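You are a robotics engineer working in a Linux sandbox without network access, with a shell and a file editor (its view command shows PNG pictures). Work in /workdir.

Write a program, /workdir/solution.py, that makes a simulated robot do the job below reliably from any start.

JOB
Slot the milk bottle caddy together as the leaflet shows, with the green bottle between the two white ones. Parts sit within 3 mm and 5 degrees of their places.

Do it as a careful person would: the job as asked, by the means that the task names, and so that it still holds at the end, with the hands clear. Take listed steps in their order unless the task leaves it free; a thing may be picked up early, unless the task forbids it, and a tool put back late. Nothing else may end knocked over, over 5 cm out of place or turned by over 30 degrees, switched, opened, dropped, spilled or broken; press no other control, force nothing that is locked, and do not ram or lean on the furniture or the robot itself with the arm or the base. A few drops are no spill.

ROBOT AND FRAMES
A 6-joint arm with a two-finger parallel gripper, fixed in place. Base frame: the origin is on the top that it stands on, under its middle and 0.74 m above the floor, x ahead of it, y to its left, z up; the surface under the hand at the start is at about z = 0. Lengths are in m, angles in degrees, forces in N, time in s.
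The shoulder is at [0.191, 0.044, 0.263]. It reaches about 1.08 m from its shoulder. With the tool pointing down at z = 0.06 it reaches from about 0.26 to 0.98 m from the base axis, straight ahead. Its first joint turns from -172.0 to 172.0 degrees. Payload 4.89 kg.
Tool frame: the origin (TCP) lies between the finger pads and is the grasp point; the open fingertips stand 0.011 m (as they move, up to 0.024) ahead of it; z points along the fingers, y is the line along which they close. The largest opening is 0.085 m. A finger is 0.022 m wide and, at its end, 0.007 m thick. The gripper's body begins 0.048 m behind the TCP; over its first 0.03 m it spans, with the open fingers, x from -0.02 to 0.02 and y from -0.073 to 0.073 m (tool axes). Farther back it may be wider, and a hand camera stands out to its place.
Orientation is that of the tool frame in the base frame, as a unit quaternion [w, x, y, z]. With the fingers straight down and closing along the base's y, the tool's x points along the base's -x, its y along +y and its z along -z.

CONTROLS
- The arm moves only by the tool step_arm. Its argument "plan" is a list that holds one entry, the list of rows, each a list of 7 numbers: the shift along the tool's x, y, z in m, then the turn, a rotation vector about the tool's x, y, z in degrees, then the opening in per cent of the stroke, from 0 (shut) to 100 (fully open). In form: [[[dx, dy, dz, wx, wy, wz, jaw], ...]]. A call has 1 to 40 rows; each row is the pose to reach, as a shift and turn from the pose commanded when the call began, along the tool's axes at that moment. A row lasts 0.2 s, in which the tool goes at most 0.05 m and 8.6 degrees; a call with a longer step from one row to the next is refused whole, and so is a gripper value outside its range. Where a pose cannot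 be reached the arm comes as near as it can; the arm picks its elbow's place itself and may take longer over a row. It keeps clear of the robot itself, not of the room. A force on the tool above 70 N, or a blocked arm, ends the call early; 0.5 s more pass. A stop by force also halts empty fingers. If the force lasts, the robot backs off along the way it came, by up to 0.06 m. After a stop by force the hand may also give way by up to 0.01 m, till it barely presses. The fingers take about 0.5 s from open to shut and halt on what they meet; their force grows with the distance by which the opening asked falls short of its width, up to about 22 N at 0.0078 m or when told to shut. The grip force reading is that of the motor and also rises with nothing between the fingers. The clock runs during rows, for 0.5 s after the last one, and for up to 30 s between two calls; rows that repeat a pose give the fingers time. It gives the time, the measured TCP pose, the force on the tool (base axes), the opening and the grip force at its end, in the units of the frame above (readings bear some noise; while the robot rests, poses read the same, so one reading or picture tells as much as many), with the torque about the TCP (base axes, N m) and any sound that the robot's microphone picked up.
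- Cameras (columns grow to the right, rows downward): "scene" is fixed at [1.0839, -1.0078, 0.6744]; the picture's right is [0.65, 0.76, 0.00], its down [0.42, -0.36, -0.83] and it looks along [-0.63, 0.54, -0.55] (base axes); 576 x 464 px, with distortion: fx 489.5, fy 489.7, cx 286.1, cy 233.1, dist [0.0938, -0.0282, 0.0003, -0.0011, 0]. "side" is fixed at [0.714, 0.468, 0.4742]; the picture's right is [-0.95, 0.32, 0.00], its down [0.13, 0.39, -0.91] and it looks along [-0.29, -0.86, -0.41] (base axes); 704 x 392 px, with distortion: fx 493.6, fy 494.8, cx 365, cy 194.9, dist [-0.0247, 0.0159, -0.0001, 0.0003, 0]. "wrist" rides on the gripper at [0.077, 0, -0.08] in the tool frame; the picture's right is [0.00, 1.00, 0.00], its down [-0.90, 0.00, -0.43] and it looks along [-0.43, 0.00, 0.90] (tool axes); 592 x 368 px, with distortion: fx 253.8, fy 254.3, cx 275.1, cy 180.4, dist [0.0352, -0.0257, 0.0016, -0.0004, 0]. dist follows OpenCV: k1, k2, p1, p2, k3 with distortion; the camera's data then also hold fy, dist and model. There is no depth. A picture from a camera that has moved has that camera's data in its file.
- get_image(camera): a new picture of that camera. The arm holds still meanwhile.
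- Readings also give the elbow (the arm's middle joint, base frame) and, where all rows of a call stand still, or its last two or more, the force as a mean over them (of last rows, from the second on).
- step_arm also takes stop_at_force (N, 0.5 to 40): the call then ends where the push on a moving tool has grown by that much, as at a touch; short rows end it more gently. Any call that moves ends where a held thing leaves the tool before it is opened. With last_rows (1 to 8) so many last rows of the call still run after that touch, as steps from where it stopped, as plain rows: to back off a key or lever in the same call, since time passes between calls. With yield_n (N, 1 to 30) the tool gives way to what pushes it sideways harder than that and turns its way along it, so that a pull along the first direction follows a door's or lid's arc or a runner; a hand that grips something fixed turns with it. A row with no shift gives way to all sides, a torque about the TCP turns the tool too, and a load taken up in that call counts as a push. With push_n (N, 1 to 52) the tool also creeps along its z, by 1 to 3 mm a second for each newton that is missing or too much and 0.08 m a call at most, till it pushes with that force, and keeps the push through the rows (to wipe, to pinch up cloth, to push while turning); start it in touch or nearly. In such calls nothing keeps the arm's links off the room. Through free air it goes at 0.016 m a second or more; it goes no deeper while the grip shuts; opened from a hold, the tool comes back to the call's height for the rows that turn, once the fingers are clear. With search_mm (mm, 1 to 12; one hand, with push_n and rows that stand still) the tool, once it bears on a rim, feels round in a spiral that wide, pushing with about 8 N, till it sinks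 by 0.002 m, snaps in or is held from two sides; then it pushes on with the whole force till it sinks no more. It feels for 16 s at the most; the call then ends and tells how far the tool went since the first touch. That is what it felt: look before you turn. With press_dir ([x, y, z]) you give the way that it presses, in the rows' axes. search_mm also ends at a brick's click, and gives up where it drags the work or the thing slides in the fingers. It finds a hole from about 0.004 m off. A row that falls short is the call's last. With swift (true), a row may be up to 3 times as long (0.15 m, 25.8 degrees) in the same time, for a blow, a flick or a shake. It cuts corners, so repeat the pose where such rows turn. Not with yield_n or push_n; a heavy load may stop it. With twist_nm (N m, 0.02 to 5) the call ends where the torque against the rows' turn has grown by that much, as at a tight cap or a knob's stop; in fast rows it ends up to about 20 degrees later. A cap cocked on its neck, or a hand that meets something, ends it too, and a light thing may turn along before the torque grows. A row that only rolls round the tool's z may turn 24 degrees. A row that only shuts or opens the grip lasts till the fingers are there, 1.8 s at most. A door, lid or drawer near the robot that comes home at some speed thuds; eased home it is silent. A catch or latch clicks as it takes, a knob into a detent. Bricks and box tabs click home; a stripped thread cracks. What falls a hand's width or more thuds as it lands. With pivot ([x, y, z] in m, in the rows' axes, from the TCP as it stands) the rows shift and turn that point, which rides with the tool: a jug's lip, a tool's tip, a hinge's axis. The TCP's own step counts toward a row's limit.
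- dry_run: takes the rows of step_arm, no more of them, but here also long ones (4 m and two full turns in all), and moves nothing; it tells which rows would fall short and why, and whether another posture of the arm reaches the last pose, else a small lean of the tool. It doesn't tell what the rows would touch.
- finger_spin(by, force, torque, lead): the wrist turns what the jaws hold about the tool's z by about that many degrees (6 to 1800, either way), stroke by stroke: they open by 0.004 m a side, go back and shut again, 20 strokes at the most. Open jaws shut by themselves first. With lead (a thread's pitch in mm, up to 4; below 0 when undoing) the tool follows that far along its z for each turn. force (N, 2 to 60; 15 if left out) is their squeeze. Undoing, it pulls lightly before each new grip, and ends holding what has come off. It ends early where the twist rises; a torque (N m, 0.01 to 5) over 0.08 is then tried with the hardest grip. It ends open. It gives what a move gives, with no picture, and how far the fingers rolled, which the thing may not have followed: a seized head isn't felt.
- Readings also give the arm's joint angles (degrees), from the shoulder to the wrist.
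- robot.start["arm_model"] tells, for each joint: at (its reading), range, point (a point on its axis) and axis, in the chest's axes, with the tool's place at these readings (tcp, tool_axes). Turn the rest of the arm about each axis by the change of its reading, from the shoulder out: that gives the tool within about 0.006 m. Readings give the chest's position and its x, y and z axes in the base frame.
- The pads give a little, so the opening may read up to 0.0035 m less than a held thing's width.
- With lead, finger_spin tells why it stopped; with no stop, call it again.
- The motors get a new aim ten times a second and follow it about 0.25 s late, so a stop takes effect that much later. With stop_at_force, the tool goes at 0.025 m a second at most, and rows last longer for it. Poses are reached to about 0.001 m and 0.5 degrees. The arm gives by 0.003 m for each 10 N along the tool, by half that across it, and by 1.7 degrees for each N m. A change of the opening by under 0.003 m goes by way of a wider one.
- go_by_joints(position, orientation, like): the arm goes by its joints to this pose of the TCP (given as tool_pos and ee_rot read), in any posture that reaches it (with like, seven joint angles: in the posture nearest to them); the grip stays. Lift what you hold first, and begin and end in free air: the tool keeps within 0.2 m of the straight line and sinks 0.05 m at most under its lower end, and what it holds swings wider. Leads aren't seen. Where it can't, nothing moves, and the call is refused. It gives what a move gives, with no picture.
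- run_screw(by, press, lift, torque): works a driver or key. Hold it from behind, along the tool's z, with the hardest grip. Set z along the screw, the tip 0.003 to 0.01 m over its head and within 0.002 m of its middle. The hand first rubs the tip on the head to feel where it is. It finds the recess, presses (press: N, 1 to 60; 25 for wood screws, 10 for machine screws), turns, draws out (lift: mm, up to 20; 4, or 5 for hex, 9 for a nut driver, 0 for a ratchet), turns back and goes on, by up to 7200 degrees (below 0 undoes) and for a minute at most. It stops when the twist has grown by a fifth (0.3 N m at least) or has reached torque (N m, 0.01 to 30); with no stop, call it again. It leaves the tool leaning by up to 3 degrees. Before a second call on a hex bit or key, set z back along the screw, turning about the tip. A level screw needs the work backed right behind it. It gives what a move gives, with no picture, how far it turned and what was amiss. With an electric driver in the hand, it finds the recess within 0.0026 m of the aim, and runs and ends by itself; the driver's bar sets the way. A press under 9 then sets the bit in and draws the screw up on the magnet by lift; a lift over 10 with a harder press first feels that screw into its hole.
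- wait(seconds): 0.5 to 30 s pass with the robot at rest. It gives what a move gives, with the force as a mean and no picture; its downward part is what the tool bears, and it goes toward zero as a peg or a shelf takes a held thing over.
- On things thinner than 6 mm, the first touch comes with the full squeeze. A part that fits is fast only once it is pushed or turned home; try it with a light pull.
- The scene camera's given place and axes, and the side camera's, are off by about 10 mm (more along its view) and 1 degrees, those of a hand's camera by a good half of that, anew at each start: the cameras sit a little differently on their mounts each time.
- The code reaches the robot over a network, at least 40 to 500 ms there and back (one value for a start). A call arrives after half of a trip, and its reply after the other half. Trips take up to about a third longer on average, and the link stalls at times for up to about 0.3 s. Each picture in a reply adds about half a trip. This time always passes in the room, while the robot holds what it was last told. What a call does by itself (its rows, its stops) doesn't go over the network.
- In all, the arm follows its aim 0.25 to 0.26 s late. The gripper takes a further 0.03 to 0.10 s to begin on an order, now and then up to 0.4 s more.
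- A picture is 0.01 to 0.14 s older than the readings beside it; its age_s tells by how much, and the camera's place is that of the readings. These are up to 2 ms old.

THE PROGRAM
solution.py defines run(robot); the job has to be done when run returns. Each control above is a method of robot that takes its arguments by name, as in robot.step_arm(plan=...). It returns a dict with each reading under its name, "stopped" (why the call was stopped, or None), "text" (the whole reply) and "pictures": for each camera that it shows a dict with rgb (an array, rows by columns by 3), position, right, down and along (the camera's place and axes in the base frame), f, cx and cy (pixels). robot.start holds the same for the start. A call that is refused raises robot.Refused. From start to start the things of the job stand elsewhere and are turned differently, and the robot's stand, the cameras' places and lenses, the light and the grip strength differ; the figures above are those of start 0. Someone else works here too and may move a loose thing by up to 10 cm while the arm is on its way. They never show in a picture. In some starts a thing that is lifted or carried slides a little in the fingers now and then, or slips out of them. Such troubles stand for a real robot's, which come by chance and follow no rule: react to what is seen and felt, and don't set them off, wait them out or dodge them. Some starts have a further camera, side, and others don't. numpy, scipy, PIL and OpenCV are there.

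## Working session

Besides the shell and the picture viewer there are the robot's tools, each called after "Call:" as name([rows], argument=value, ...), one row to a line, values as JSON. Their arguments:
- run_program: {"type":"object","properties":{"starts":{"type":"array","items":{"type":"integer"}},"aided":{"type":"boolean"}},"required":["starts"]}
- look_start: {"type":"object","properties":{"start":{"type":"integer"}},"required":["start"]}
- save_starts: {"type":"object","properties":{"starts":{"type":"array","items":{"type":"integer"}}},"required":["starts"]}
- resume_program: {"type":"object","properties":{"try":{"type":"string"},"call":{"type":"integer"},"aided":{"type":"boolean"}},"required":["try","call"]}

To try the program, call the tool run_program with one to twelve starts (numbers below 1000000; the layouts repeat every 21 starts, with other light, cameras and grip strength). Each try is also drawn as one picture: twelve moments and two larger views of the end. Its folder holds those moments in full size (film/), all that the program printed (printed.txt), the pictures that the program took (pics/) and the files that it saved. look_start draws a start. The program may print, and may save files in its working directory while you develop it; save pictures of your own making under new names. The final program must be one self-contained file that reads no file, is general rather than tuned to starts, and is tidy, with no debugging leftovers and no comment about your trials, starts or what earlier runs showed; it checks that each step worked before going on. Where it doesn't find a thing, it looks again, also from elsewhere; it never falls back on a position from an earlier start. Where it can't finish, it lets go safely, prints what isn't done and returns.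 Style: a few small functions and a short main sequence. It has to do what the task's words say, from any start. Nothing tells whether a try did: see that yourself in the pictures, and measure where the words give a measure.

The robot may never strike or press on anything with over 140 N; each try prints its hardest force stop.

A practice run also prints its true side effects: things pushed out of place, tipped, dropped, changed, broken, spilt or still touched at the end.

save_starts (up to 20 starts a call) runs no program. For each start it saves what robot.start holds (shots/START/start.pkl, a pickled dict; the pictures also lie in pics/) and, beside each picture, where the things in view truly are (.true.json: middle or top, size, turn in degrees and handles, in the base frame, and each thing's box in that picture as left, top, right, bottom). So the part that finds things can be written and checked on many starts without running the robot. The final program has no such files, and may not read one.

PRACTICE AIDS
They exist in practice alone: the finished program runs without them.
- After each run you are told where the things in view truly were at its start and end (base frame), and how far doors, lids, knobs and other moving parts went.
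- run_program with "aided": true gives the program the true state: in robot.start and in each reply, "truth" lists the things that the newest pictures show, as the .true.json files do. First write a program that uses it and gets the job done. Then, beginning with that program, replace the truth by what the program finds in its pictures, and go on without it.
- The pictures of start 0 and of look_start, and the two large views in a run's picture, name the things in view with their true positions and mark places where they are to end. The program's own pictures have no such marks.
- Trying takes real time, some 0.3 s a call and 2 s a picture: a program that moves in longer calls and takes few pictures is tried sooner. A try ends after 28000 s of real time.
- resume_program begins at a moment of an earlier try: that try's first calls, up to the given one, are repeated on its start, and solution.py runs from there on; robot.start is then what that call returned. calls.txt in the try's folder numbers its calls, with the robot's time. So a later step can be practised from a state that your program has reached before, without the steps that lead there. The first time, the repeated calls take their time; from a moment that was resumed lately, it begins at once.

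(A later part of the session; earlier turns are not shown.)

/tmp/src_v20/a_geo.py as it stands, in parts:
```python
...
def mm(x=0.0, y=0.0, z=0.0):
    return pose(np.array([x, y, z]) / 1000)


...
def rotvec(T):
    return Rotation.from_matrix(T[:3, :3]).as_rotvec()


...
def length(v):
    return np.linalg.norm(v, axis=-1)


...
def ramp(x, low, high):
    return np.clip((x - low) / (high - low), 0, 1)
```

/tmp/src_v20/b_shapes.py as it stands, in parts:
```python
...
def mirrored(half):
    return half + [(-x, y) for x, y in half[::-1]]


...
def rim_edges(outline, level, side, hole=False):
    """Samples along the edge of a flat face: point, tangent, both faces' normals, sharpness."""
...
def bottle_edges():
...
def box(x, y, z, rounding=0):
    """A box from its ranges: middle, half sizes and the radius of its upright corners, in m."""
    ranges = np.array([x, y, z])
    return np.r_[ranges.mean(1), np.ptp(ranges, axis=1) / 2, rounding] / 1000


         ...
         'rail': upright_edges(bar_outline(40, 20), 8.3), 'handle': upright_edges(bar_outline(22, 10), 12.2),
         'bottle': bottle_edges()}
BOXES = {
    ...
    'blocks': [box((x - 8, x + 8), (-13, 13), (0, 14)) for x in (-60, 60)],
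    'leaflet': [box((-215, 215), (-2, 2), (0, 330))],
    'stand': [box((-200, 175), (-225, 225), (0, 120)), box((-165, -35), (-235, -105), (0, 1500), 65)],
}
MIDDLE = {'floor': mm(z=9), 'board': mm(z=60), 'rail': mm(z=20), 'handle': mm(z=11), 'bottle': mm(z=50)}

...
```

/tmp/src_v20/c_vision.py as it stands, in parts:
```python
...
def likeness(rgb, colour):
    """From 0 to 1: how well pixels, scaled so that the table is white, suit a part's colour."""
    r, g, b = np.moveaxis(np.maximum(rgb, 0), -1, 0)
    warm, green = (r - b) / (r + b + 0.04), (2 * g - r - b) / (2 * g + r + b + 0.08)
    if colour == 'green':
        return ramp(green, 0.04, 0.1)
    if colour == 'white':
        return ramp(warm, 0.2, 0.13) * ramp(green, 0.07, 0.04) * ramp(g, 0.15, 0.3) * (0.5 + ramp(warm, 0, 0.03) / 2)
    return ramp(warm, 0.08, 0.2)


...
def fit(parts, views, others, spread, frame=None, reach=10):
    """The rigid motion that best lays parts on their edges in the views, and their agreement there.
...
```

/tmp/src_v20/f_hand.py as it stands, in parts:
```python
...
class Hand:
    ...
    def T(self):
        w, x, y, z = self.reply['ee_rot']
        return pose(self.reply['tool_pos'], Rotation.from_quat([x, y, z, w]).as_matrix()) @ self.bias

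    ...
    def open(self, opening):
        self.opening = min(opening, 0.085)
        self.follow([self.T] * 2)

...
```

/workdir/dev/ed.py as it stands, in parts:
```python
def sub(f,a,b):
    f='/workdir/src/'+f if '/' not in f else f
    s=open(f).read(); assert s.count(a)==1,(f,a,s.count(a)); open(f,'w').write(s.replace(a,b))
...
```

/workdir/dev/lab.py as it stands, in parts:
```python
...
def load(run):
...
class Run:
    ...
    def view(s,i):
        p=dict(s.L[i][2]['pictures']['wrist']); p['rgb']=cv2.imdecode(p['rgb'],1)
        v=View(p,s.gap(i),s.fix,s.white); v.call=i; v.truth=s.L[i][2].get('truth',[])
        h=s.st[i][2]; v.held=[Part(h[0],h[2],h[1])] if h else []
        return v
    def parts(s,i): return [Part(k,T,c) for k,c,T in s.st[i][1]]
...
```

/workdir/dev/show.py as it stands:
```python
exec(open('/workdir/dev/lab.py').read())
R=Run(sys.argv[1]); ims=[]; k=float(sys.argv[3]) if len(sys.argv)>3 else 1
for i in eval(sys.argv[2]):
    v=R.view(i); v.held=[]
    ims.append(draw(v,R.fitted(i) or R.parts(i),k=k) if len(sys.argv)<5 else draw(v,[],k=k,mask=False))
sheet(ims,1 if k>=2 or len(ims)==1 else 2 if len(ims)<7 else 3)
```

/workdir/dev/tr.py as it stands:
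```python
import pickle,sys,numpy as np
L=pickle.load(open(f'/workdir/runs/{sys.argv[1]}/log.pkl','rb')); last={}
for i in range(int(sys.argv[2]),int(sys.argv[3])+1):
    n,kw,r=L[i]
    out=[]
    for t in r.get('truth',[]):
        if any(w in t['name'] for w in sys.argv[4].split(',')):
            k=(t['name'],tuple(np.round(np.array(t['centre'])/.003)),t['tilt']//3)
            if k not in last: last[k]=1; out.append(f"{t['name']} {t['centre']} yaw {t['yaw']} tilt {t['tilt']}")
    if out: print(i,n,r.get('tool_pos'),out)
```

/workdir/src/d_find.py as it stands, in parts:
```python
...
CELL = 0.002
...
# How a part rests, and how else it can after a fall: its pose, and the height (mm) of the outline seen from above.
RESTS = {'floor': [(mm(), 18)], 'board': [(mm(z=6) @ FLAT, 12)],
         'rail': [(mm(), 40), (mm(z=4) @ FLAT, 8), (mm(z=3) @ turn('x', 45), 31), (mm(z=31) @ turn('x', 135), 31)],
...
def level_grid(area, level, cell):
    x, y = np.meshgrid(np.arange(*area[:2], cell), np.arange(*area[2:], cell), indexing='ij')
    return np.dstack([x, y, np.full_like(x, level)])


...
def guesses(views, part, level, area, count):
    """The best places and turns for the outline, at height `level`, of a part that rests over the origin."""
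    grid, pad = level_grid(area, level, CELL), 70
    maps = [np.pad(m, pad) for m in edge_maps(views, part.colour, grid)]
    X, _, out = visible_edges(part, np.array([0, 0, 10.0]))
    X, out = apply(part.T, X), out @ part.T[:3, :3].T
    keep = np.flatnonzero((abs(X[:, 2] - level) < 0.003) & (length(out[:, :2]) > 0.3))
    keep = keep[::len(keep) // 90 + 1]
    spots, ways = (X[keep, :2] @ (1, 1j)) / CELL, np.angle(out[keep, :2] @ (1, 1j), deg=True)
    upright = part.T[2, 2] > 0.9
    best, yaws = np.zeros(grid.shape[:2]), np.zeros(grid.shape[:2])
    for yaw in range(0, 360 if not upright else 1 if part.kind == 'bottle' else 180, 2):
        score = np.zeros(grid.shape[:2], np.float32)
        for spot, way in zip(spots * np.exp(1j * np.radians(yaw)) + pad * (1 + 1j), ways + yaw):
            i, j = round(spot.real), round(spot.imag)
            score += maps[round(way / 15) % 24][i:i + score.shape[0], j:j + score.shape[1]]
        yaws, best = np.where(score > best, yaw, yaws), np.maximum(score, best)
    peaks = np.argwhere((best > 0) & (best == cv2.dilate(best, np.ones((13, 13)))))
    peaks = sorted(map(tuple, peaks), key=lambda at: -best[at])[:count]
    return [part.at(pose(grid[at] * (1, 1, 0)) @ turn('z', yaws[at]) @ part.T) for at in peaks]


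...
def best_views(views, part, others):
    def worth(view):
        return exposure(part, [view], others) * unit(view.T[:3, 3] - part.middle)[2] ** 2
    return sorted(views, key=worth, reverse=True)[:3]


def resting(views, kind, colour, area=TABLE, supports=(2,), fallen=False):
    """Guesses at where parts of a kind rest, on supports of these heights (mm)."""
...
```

View /workdir/runs/026_start59/film.png

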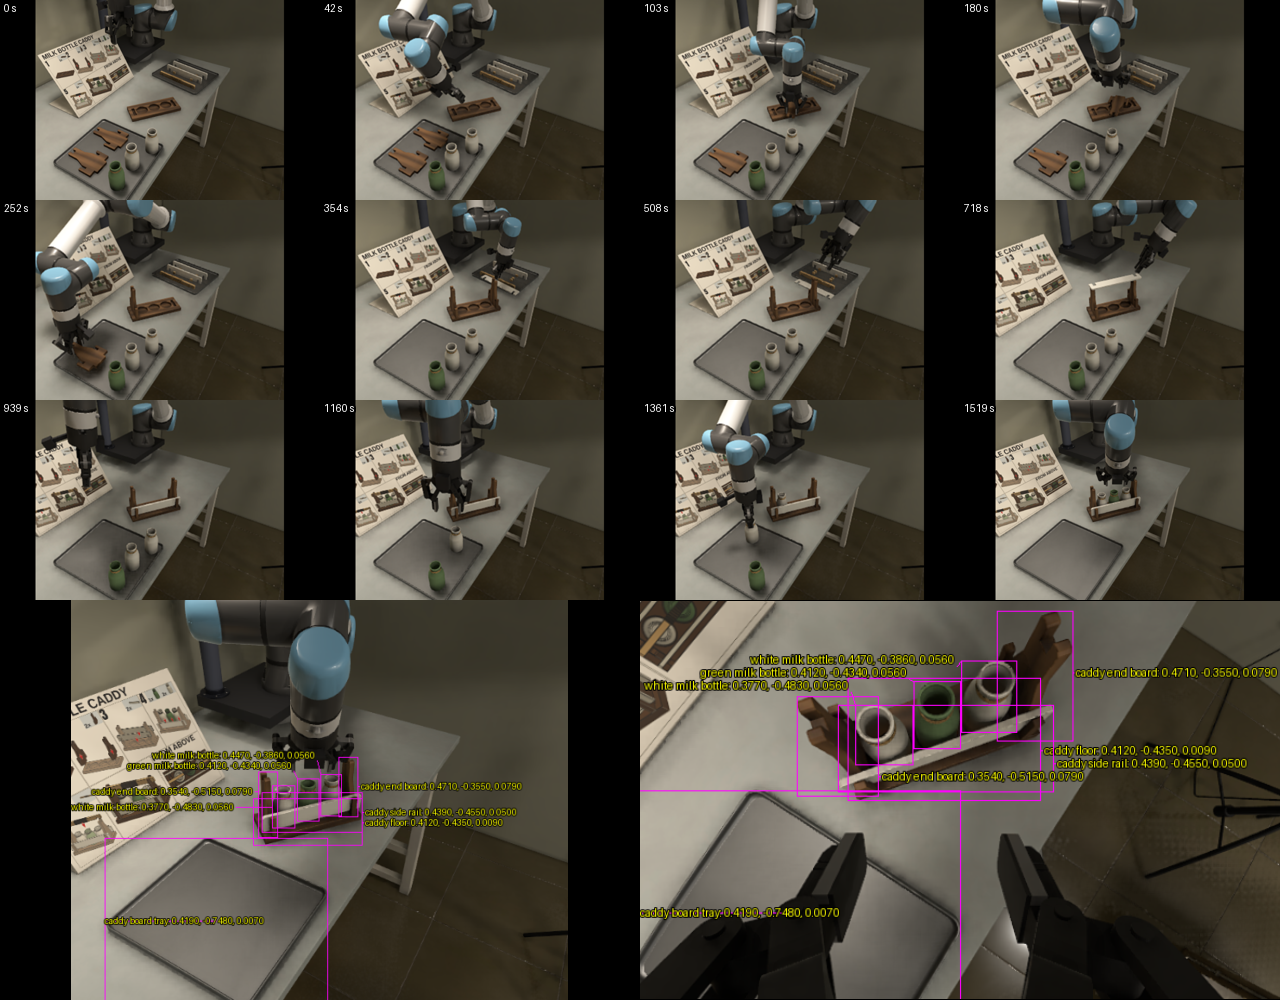

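```bash
cd /workdir && python3 - <<'EOF'
import pickle,glob,numpy as np
L=pickle.load(open('runs/026_start59/log.pkl','rb'))
for i in list(range(222,229))+list(range(248,256))+list(range(284,291)):
    n,kw,r=L[i]
    if n=='step_arm': print(i,len(kw['plan'][0]),{k:v for k,v in kw.items() if k!='plan'},r['tool_pos'],r['ft_force'],r['wrist_torque'],r['finger_gap'],r['stopped'] and r['stopped'][:30])
# readings after every lift, over all logged runs
rows=[]
for f in sorted(glob.glob('runs/02[1-6]_*/log.pkl')):
    L=pickle.load(open(f,'rb'))
    for i in range(3,len(L)-3):
        n,kw,r=L[i]
        if n=='step_arm' and L[i-1][0]=='get_image' and L[i-2][0]=='step_arm' and len(L[i-2][1]['plan'][0])==2 and L[i-2][1]['plan'][0][0][6]==0 and 'stop_at_force' in L[i-3][1]:
            rows.append((round(r['finger_gap']*1000,1),r['ft_force'][2],round(float(np.linalg.norm(r['wrist_torque'])),2),f[5:17],i))
rows.sort()
import collections
G=collections.defaultdict(list)
for r in rows: G[min((8,12,22,35.5,40,50),key=lambda w:abs(w-r[0]))].append(r)
for w,v in G.items():
    a=np.array([x[:3] for x in v]); print(w,len(v),'gap',a[:,0].min(),np.median(a[:,0]),a[:,0].max(),'fz',a[:,1].min(),np.median(a[:,1]),a[:,1].max(),'tq',np.median(a[:,2]),np.sort(a[:,2])[-5:])
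    if w in(22,40,50): print('    ',v)
EOF
```

```text
222 3 {} [0.412, -0.2258, 0.045] [1.1, 0.6, -0.7] [0.01, -0.01, 0.02] 0.0561 None
223 1 {} [0.4123, -0.2242, 0.0451] [0.7, 0.3, -0.5] [-0.04, -0.01, 0.01] 0.0561 None
224 1 {} [0.4123, -0.2242, 0.0451] [1.2, 0.3, 0.5] [0.01, -0.02, -0.02] 0.0561 None
225 11 {'stop_at_force': 4} [0.4119, -0.2248, 0.0237] [-0.6, 0.8, 0.3] [0.0, 0.01, -0.01] 0.0561 None
226 2 {} [0.4115, -0.2251, 0.0253] [-1.1, -0.6, 0.3] [0.03, 0.03, -0.03] 0.0561 stopped in row 1: the force on
227 2 {} [0.4114, -0.225, 0.0254] [-0.3, -0.1, -1.4] [0.0, 0.03, -0.01] 0.0686 None
228 6 {} [0.4106, -0.2261, 0.0708] [0.5, -0.4, 0.3] [-0.01, -0.01, -0.01] 0.0686 None
248 1 {} [0.4112, -0.2279, 0.045] [-0.2, -0.6, 0.4] [0.0, -0.02, -0.01] 0.0558 None
249 1 {} [0.4111, -0.2277, 0.045] [-0.5, 0.2, 0.2] [0.02, -0.01, -0.01] 0.0558 None
250 11 {'stop_at_force': 4} [0.4116, -0.2267, 0.0231] [0.0, 0.0, 0.2] [0.03, 0.0, 0.04] 0.0558 None
251 2 {} [0.4114, -0.2269, 0.0258] [-0.4, 0.8, 5.5] [-0.09, -0.23, 0.07] 0.0425 None
253 4 {} [0.4101, -0.2271, 0.0529] [0.2, -0.2, -3.9] [-0.53, -0.06, -0.01] 0.0432 None
254 11 {} [0.3294, -0.2026, 0.1871] [-1.1, 0.4, -3.9] [-0.52, 0.14, -0.05] 0.0432 None
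255 17 {} [0.3326, -0.3614, 0.2305] [0.7, -0.7, -3.8] [0.26, 0.54, -0.01] 0.0432 None
284 1 {} [0.405, -0.2281, 0.0464] [0.9, -0.9, 0.5] [-0.02, -0.02, 0.02] 0.0558 None
285 11 {'stop_at_force': 4} [0.4053, -0.2271, 0.0252] [-0.1, -0.5, -0.6] [-0.04, 0.0, -0.02] 0.0558 None
286 2 {} [0.4049, -0.227, 0.0273] [-1.3, 3.2, 6.1] [0.03, 0.29, -0.04] 0.0428 None
288 4 {} [0.4047, -0.2273, 0.0545] [0.7, -0.3, -3.9] [-0.51, 0.0, -0.01] 0.0433 None
289 25 {} [0.4125, -0.294, 0.2486] [0.3, -0.3, -4.5] [0.49, -0.32, -0.03] 0.0439 None
290 5 {} [0.4157, -0.306, 0.291] [0.5, -0.6, -3.4] [0.54, -0.04, -0.01] 0.0439 None
8 73 gap 0.0 8.0 8.4 fz -1.6 -0.3 0.8 tq 0.03 [0.06 0.06 0.06 0.07 0.07]
12 42 gap 11.7 12.0 12.4 fz -1.0 -0.3 0.6 tq 0.035 [0.05 0.05 0.06 0.06 0.07]
22 7 gap 21.9 22.1 22.5 fz -0.7 -0.2 0.2 tq 0.04 [0.03 0.04 0.04 0.04 0.05]
     [(21.9, 0.1, 0.02, '026_start98/', 654), (22.0, -0.7, 0.03, '026_start42/', 473), (22.0, -0.2, 0.04, '024_start55/', 452), (22.1, -0.5, 0.02, '022_start26/', 418), (22.1, -0.5, 0.05, '022_start24/', 382), (22.1, 0.0, 0.04, '024_start59/', 611), (22.5, 0.2, 0.04, '026_start43/', 647)]
35.5 218 gap 33.3 35.8 37.5 fz -2.3 -0.7 1.2 tq 0.04 [0.08 0.08 0.09 0.09 0.09]
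40 12 gap 39.8 40.2 43.4 fz -4.2 -0.3 0.5 tq 0.045 [0.05 0.09 0.51 0.53 0.55]
     [(39.8, -0.3, 0.04, '026_start43/', 431), (39.9, -0.1, 0.09, '024_start42/', 346), (39.9, 0.3, 0.03, '022_start28/', 175), (40.1, -0.3, 0.04, '024_start55/', 221), (40.1, 0.5, 0.05, '026_start47/', 231), (40.2, -0.6, 0.05, '022_start26/', 174), (40.2, 0.0, 0.03, '024_start50/', 246), (40.3, -0.4, 0.04, '024_start43/', 229), (40.3, 0.1, 0.02, '026_start42/', 211), (43.2, -3.9, 0.53, '026_start59/', 253), (43.3, -3.9, 0.51, '026_start59/', 288), (43.4, -4.2, 0.55, '026_start43/', 225)]
50 6 gap 49.1 50.150000000000006 50.6 fz -1.9 -1.1 0.1 tq 0.025 [0.02 0.02 0.03 0.04 0.05]
     [(49.1, -1.5, 0.02, '022_start26/', 276), (49.3, -0.6, 0.02, '026_start47/', 365), (50.1, -0.9, 0.03, '026_start47/', 344), (50.2, -1.3, 0.05, '026_start42/', 321), (50.4, 0.1, 0.02, '026_start59/', 530), (50.6, -1.9, 0.04, '026_start98/', 453)]
```

```bash
cd /workdir && for s in 43 98; do echo == $s; grep -n -E "DROPPED|STUCK|search ->|drag|stop|SOUND|raised" runs/026_start$s/trace.txt | cut -c1-160 | sed -n 1,45p; done; OMP_NUM_THREADS=1 python3 dev/tr.py 026_start43 150 600 "tray" | cut -c1-200 | head -20
```

```text
== 43
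23:[62 141] DROPPED board
28:[76 176] search -> board err [ 0.2 -0.2 -0.3] yaw 0.1 tilt 90.1/90
49:[110 243] pick raised Trouble('the fingers did not get round the board')
54:[125 284] search -> board err [0.1 0.5 1.1] yaw -0.1 tilt 89.7/90
89:[200 427] DROPPED rail
94:[214 463] search -> rail err [0.7 0.2 0.5] yaw 0.2 tilt 89.5/90
102:[227 503]    SOUND ['heard: thud, thud']
106:[240 539] search -> rail err [-0.1 -0.2 -0.1] yaw -0.0 tilt 63.1/63
110:[256 588] search -> handle err [ 0.5 -0.   0.1] yaw -0.4 tilt 0.9/0
111:[256 588] pick raised Trouble('a handle nearby has been moved')
116:[271 631] search -> rail err [-0.2 -0.   0.3] yaw 0.0 tilt 63.3/63
122:[282 659] pick raised Trouble('the fingers did not get round the rail')
127:[296 698] search -> rail err [0.7 0.2 0.2] yaw -0.5 tilt 0.2/0
131:[324 771] search -> rail err [-0.5 -0.8 -3.7] yaw 0.1 tilt 75.9/63
132:[324 771] pick raised Trouble('a rail nearby has been moved')
137:[338 827] search -> rail err [ 0.3  0.3 -0.6] yaw -0.5 tilt 0.9/0
154:[365 888] drag white rail [ 342.5 -244.8    9.3]
157:[374 913] drag -> [ 342.8 -199.7    9.2]
162:[388 949] search -> rail err [ 0.   0.2 -0.2] yaw -0.2 tilt 63.3/63
166:[404 1001] search -> handle err [-0.1  0.2 -0.6] yaw -0.4 tilt 0.7/0
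167:[404 1001] pick raised Trouble('a handle nearby has been moved')
172:[418 1044] search -> rail err [-0.1  0.1  0.1] yaw -0.1 tilt 63.5/63
207:[498 1223] DROPPED bottle
212:[513 1269] search -> bottle err [0.1 1.1 1.7] yaw 0.0 tilt 0.3/0
264:[618 1483] DROPPED handle
269:[632 1521] search -> handle err [0.  0.4 0.2] yaw -0.3 tilt 87.1/90
== 98
23:[68 144] DROPPED board
28:[82 173] search -> board err [ 0.4 -1.3  0.7] yaw -0.5 tilt 85.8/86
78:[179 351] DROPPED rail
83:[193 385] search -> rail err [-0.2 -0.7 -0.1] yaw 0.3 tilt 90.4/90
85:[193 385] drag white rail [ 402.8 -316.7    3.9]
88:[202 418] drag -> [ 364.  -294.1    3.8]
93:[216 455] search -> rail err [-0.  -0.6  0.4] yaw 0.4 tilt 89.3/90
95:[216 455] drag white rail [ 366.  -296.6    4.4]
98:[225 491] drag -> [ 388.5 -257.5    4.3]
103:[239 527] search -> rail err [ 1.2 -0.6 -0.6] yaw 0.2 tilt 1.4/0
105:[239 527] drag white rail [390.2 -70.6  23.4]
108:[249 566] drag -> [389.5 -25.9  23.7]
113:[263 603] search -> rail err [ 0.9 -1.2  0.4] yaw 0.2 tilt 0.2/0
115:[263 603] drag white rail [389.9 -71.2  24.4]
118:[273 643] drag -> [389.8 -26.1  23.5]
123:[287 680] search -> rail err [-0.1 -3.1  0.3] yaw 0.2 tilt 5.0/0
125:[287 680] drag white rail [389.9 -73.1  24.3]
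128:[296 716] drag -> [390.  -28.   23.6]
133:[310 752] search -> rail err [-0.1 -1.5  0.3] yaw 0.2 tilt 0.2/0
135:[310 752] drag white rail [389.9 -71.5  24.3]
138:[319 788] drag -> [390.  -26.3  23.3]
143:[333 824] search -> rail err [ 0.  -1.3  0.5] yaw 0.2 tilt 0.2/0
145:[333 824] drag white rail [390.  -71.3  24.5]
148:[342 862] drag -> [389.7 -26.1  23.9]
153:[356 898] search -> rail err [-0.1 -1.3  0.4] yaw 0.2 tilt 0.2/0
154:[356 898] STUCK the white rail did not go into its seat
160:[369 934] search -> handle err [-0.1 -1.5  0.1] yaw -0.1 tilt 0.4/0
161:[369 934] pick raised Trouble('a handle nearby has been moved')
166:[383 977] search -> rail err [ 0.2 -1.4  0.2] yaw 0.2 tilt 0.2/0
189:[428 1075] DROPPED bottle
194:[442 1111] search -> bottle err [ 0.7 -1.8  1. ] yaw 0.0 tilt 90.7/91
207:[479 1214] search -> bottle err [ 0.4 -0.6  0.7] yaw 0.0 tilt 0.1/0
208:[479 1214] pick raised Trouble('a bottle nearby has been moved')
213:[493 1260] search -> bottle err [ 0.4 -1.3  1.5] yaw 0.0 tilt 0.3/0
232:[535 1358] search -> bottle err [ 0.4 -0.8  0.8] yaw 0.0 tilt 0.2/0
233:[535 1358] pick raised Trouble('a bottle nearby has been moved')
238:[550 1407] search -> bottle err [ 0.3 -0.6  0.8] yaw 0.0 tilt 0.1/0
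275:[629 1573] DROPPED handle
280:[643 1610] search -> handle err [ 0.6 -1.3  0. ] yaw 0.1 tilt 87.3/90
150 step_arm [0.3636, -0.1683, 0.11] ['caddy rail tray [0.403, -0.053, 0.009] yaw 98.0 tilt 0']
166 step_arm [0.3487, -0.366, 0.1509] ['caddy board tray [0.397, -0.773, 0.007] yaw 85.0 tilt 0']
199 step_arm [0.368, -0.1834, 0.0911] ['caddy rail tray [0.403, -0.051, 0.009] yaw 97.0 tilt 0']
223 step_arm [0.3608, -0.2167, 0.0261] ['caddy rail tray [0.409, -0.059, 0.009] yaw 95.0 tilt 0']
225 step_arm [0.3602, -0.2176, 0.0544] ['caddy rail tray [0.41, -0.061, 0.023] yaw 94.0 tilt 6']
226 step_arm [0.3665, -0.2246, 0.2078] ['caddy rail tray [0.48, -0.114, 0.146] yaw 67.0 tilt 18']
227 step_arm [0.3671, -0.2249, 0.2089] ['caddy rail tray [0.47, -0.116, 0.009] yaw 64.0 tilt 0']
350 step_arm [0.5143, -0.0946, 0.065] ['caddy rail tray [0.469, -0.117, 0.009] yaw 65.0 tilt 0']
373 step_arm [0.3444, -0.1972, 0.0319] ['caddy rail tray [0.475, -0.103, 0.009] yaw 62.0 tilt 0']
374 step_arm [0.3438, -0.1956, 0.0537] ['caddy rail tray [0.476, -0.101, 0.009] yaw 61.0 tilt 0']
```

```bash
cd /workdir && python3 - <<'EOF'
import json,glob
seen={}
for f in sorted(glob.glob('shots/*/**/*.true.json',recursive=True)):
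    d=json.load(open(f))
    for t in (d if isinstance(d,list) else d.get('things',d)):
        if 'tray' in t['name']: seen.setdefault((t['name'],tuple(t['size'])),[]).append((f.split('/')[1],t.get('centre'),t.get('yaw')))
for k,v in seen.items(): print(k,len(v),v[:2])
EOF
OMP_NUM_THREADS=1 python3 dev/show.py 026_start59 "[i for i in range(0,20) if R.L[i][0]=='get_image'][:8:2]" 1 raw; cp /tmp/m1.png /tmp/m2.png; OMP_NUM_THREADS=1 python3 dev/show.py 026_start59 "[221]" 2 raw
```

```text
('caddy board tray', (0.27, 0.31, 0.014)) 18 [('0', [0.403, -0.757, 0.007], 98.0), ('0', [0.403, -0.757, 0.007], 98.0)]
('caddy rail tray', (0.27, 0.31, 0.018)) 24 [('10', [0.394, -0.066, 0.009], 93.0), ('10', [0.394, -0.066, 0.009], 93.0)]
```

View /tmp/m2.png

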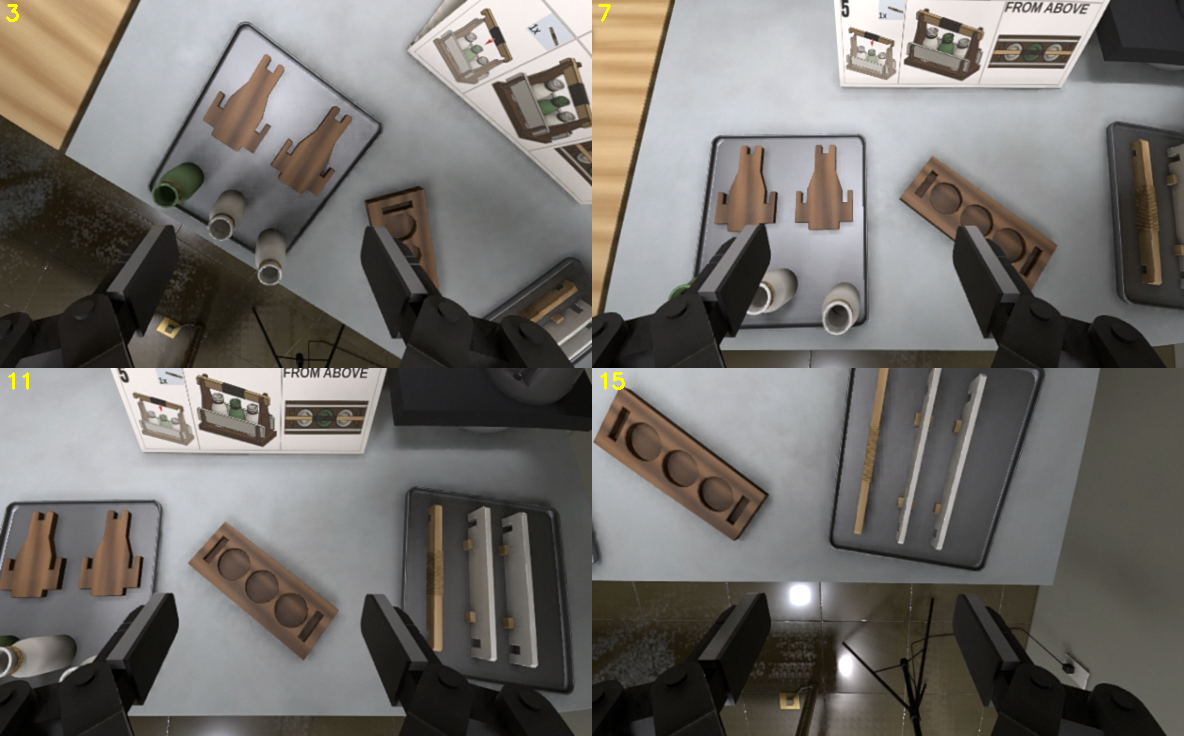

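View /tmp/m1.png

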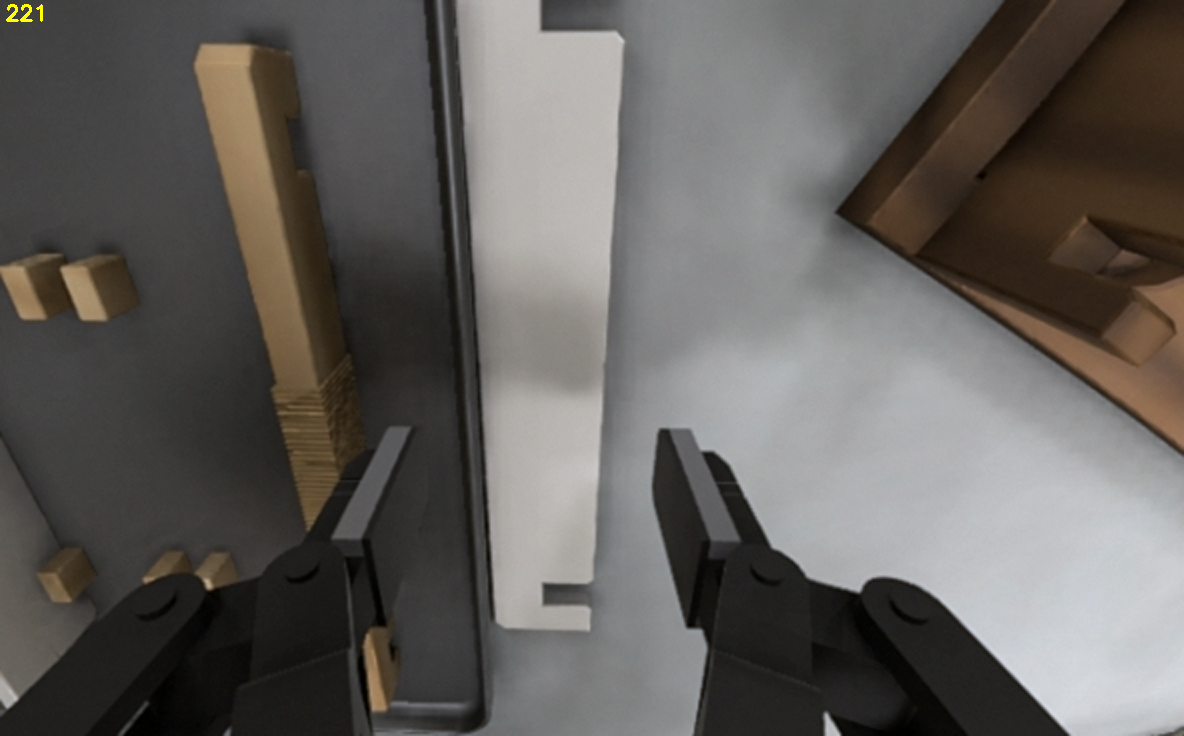

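```bash
cd /workdir && cat > /tmp/e.py <<'EOF'
exec(open('dev/ed.py').read())
sub('b_shapes.py', "         'bottle': bottle_edges()}", "         'bottle': bottle_edges(), 'tray': np.array(rim_edges(mirrored([(135, -155), (135, 155)]), 12, 1))}")
sub('b_shapes.py', "    'leaflet': [box(", """    'tray': [box((x - 2, x + 2), (-155, 155), (0, 14)) for x in (-133, 133)]
    + [box((-135, 135), (y - 2, y + 2), (0, 14)) for y in (-153, 153)],
    'leaflet': [box(""")
sub('b_shapes.py', "MIDDLE = {'floor': mm(z=9), 'board': mm(z=60), 'rail': mm(z=20), 'handle': mm(z=11), 'bottle': mm(z=50)}",
 "MIDDLE = {'floor': mm(z=9), 'board': mm(z=60), 'rail': mm(z=20), 'handle': mm(z=11), 'bottle': mm(z=50), 'tray': mm()}")
sub('c_vision.py', "    if colour == 'white':\n", "    if colour == 'dark':\n        return ramp(g, 0.75, 0.55) * ramp(warm, 0.2, 0.1)\n    if colour == 'white':\n")
sub('d_find.py', "RESTS = {'floor': [(mm(), 18)], ", "RESTS = {'floor': [(mm(), 18)], 'tray': [(mm(), 12)], ")
sub('d_find.py', "level_grid(area, level, CELL), 70", "level_grid(area, level, CELL), 105")
EOF
python3 /tmp/e.py; cat > /tmp/t.py <<'EOF'
exec(open('/workdir/dev/lab.py').read())
for run in sys.argv[1:]:
    A=Run(run); ids=[i for i in sorted(A.st)][:12]; V=[A.view(i) for i in ids]
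    ps=A.parts(min(k for k in A.st if len(A.st[k][1])>8))
    tr={}
    for i in range(1,200):
        for t in A.L[i][2].get('truth',[]):
            if 'tray' in t['name']: tr.setdefault(t['name'],t)
    t0=time.time(); G=resting(V,'tray','dark',supports=(0,)); out=[]
    for g in G:
        near=best_views(V,g,ps); m,s=fit([g],near,ps,(4,4,0.3,0.03,0.03,2)); T=m@g.T
        t=min(tr.values(),key=lambda t:length(T[:2,3]-t['centre'][:2]))
        e=(T[:2,3]-t['centre'][:2])*1000; y=(np.degrees(rotvec(T)[2])-t['yaw']+90)%180-90
        out.append(f"{s:.2f}" + (f"{t['name'][6]}({e[0]:.0f},{e[1]:.0f},{y:.1f})" if length(e)<60 else ''))
    print(run,f'{time.time()-t0:.0f}s',' '.join(out))
EOF
export OMP_NUM_THREADS=1; R=$(ls runs | grep -E '^0(19|21|22|23|24)_'); python3 /tmp/t.py $(echo "$R" | head -12) > /tmp/o1 & python3 /tmp/t.py $(echo "$R" | tail -n +13) > /tmp/o2; wait; cat /tmp/o1 /tmp/o2
```

```text
019_start0 5s 0.51r(-1,2,-0.3) 0.50b(-2,0,-0.6) 0.26r(41,3,-0.1) 0.31r(19,-21,89.9) 0.33r(18,22,89.8) 0.46b(-20,19,89.9)
019_start27 5s 0.51r(-2,1,-0.0) 0.44b(-2,-1,0.0) 0.33r(14,-26,-89.9) 0.21r(3,30,-0.1) 0.41r(21,17,90.0) 0.24b(31,0,-0.2)
019_start30 4s 0.50r(0,2,0.2) 0.50b(-1,-2,0.5) 0.35r(18,24,-89.8) 0.39b(18,21,-89.8) 0.26r(33,5,0.2) 0.28r(23,-20,-89.6)
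021_start10 4s 0.63b(-2,0,0.7) 0.60r(-2,2,-0.1) 0.35r(16,24,89.9) 0.38b(17,22,-89.6) 0.32r(18,-20,89.9) 0.36b(-20,22,-89.6)
021_start15 4s 0.41r(-1,1,-0.8) 0.49b(-2,-3,0.3) 0.32r(19,-22,89.6) 0.30r(18,22,89.4) 0.17r(48,2,-0.9) 0.27r(-2,29,-0.6)
021_start26 4s 0.43r(-0,2,-0.4) 0.44b(-1,-1,0.5) 0.23r(39,1,-0.5) 0.21 0.30r(20,22,89.6) 0.34b(16,24,-89.6)
021_start9 4s 0.52r(-0,1,0.4) 0.56b(-1,-3,0.3) 0.33r(17,23,-89.7) 0.38b(18,20,-89.6) 0.44b(19,-23,-89.7) 0.28r(31,5,0.4)
022_start22 4s 0.53r(-2,2,-0.5) 0.59b(-2,-0,-0.1) 0.33r(15,25,89.5) 0.31r(21,-19,89.5) 0.28r(34,7,-0.4) 0.22r(-6,33,-0.6)
022_start24 4s 0.42r(-2,1,-0.2) 0.41b(-2,0,0.5) 0.35b(-17,23,-89.9) 0.30r(15,23,89.8) 0.32b(19,20,-89.8) 0.20b(44,-2,-0.0)
022_start26 4s 0.44r(-0,2,-0.4) 0.43b(-1,-1,0.4) 0.23r(37,1,-0.5) 0.21 0.30r(20,22,89.6) 0.34b(16,24,-89.6)
022_start28 4s 0.48r(-1,2,-0.1) 0.49b(-2,-1,-0.7) 0.40b(-20,20,89.6) 0.25r(43,-3,1.0) 0.27b(37,4,-1.2) 0.20r(2,35,-0.0)
023_start100 4s 0.57b(-2,-1,0.7) 0.46r(-2,-2,0.2) 0.34b(33,-1,0.9) 0.41b(-18,22,-89.6) 0.32r(-6,25,-0.1) 0.39b(18,22,-89.6)
023_start101 5s 0.53r(-1,1,0.0) 0.56b(-1,0,0.1) 0.31r(14,-25,-89.9) 0.30b(30,0,-0.1) 0.36r(21,18,90.0) 0.30r(7,53,-0.0)
023_start102 4s 0.60r(-1,2,0.3) 0.63b(-0,1,-0.4) 0.34r(15,-24,-89.6) 0.35r(22,19,-89.7) 0.24r(5,35,0.3) 0.36b(-20,21,89.7)
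023_start103 4s 0.52r(-2,1,-0.1) 0.52b(-3,-3,0.1) 0.30r(-26,0,-0.2) 0.25 0.28r(56,1,-0.0) 0.39r(18,21,89.9)
023_start105 4s 0.43r(-1,1,-0.1) 0.50b(-2,1,-0.2) 0.23r(40,3,-0.2) 0.27r(18,22,89.9) 0.41b(15,24,89.9) 0.20
023_start95 4s 0.56r(-0,2,-0.4) 0.66b(-0,-1,0.2) 0.39b(19,22,-89.8) 0.34b(36,-2,0.2) 0.35r(19,23,89.5) 0.32b(-18,23,-89.9)
023_start96 4s 0.58r(-2,3,-0.6) 0.50b(-3,2,-0.3) 0.41r(22,17,89.5) 0.33b(-17,24,89.7) 0.29r(44,-9,-0.5) 0.39b(19,20,89.7)
023_start98 4s 0.52r(-1,1,-0.0) 0.50b(-2,-1,-0.3) 0.27 0.38b(13,23,89.7) 0.37r(19,21,-90.0) 0.32r(18,-23,-89.8)
024_start42 4s 0.56r(-2,1,-0.1) 0.50b(-3,-0,-0.4) 0.38r(17,22,89.8) 0.36r(19,-22,89.8) 0.28r(42,2,-0.1) 0.42b(14,23,89.9)
024_start43 4s 0.36r(1,3,0.1) 0.40b(-1,0,0.5) 0.28r(15,25,89.6) 0.14r(-6,35,-0.9) 0.28b(20,21,89.8) 0.25r(21,-19,89.6)
024_start47 4s 0.55r(-1,1,-0.4) 0.45b(-1,0,0.5) 0.26 0.27r(39,0,-0.5) 0.37r(18,-23,89.8) 0.37r(19,21,89.6)
024_start50 4s 0.50r(-2,3,-0.5) 0.57b(-2,-0,0.2) 0.37b(17,23,-89.9) 0.28b(56,0,0.6) 0.36r(18,22,89.5) 0.25r(-4,-37,-0.3)
024_start55 4s 0.50r(-1,2,0.1) 0.45b(2,2,-0.6) 0.27b(15,2,-1.0) 0.28r(52,-1,-0.0) 0.41b(-19,22,89.5) 0.26r(17,-22,-89.6)
024_start59 4s 0.46r(-1,1,0.0) 0.53b(-1,-0,0.1) 0.32b(30,0,0.1) 0.30r(22,17,90.0) 0.37b(-18,20,-89.8) 0.34b(18,21,-89.8)
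```

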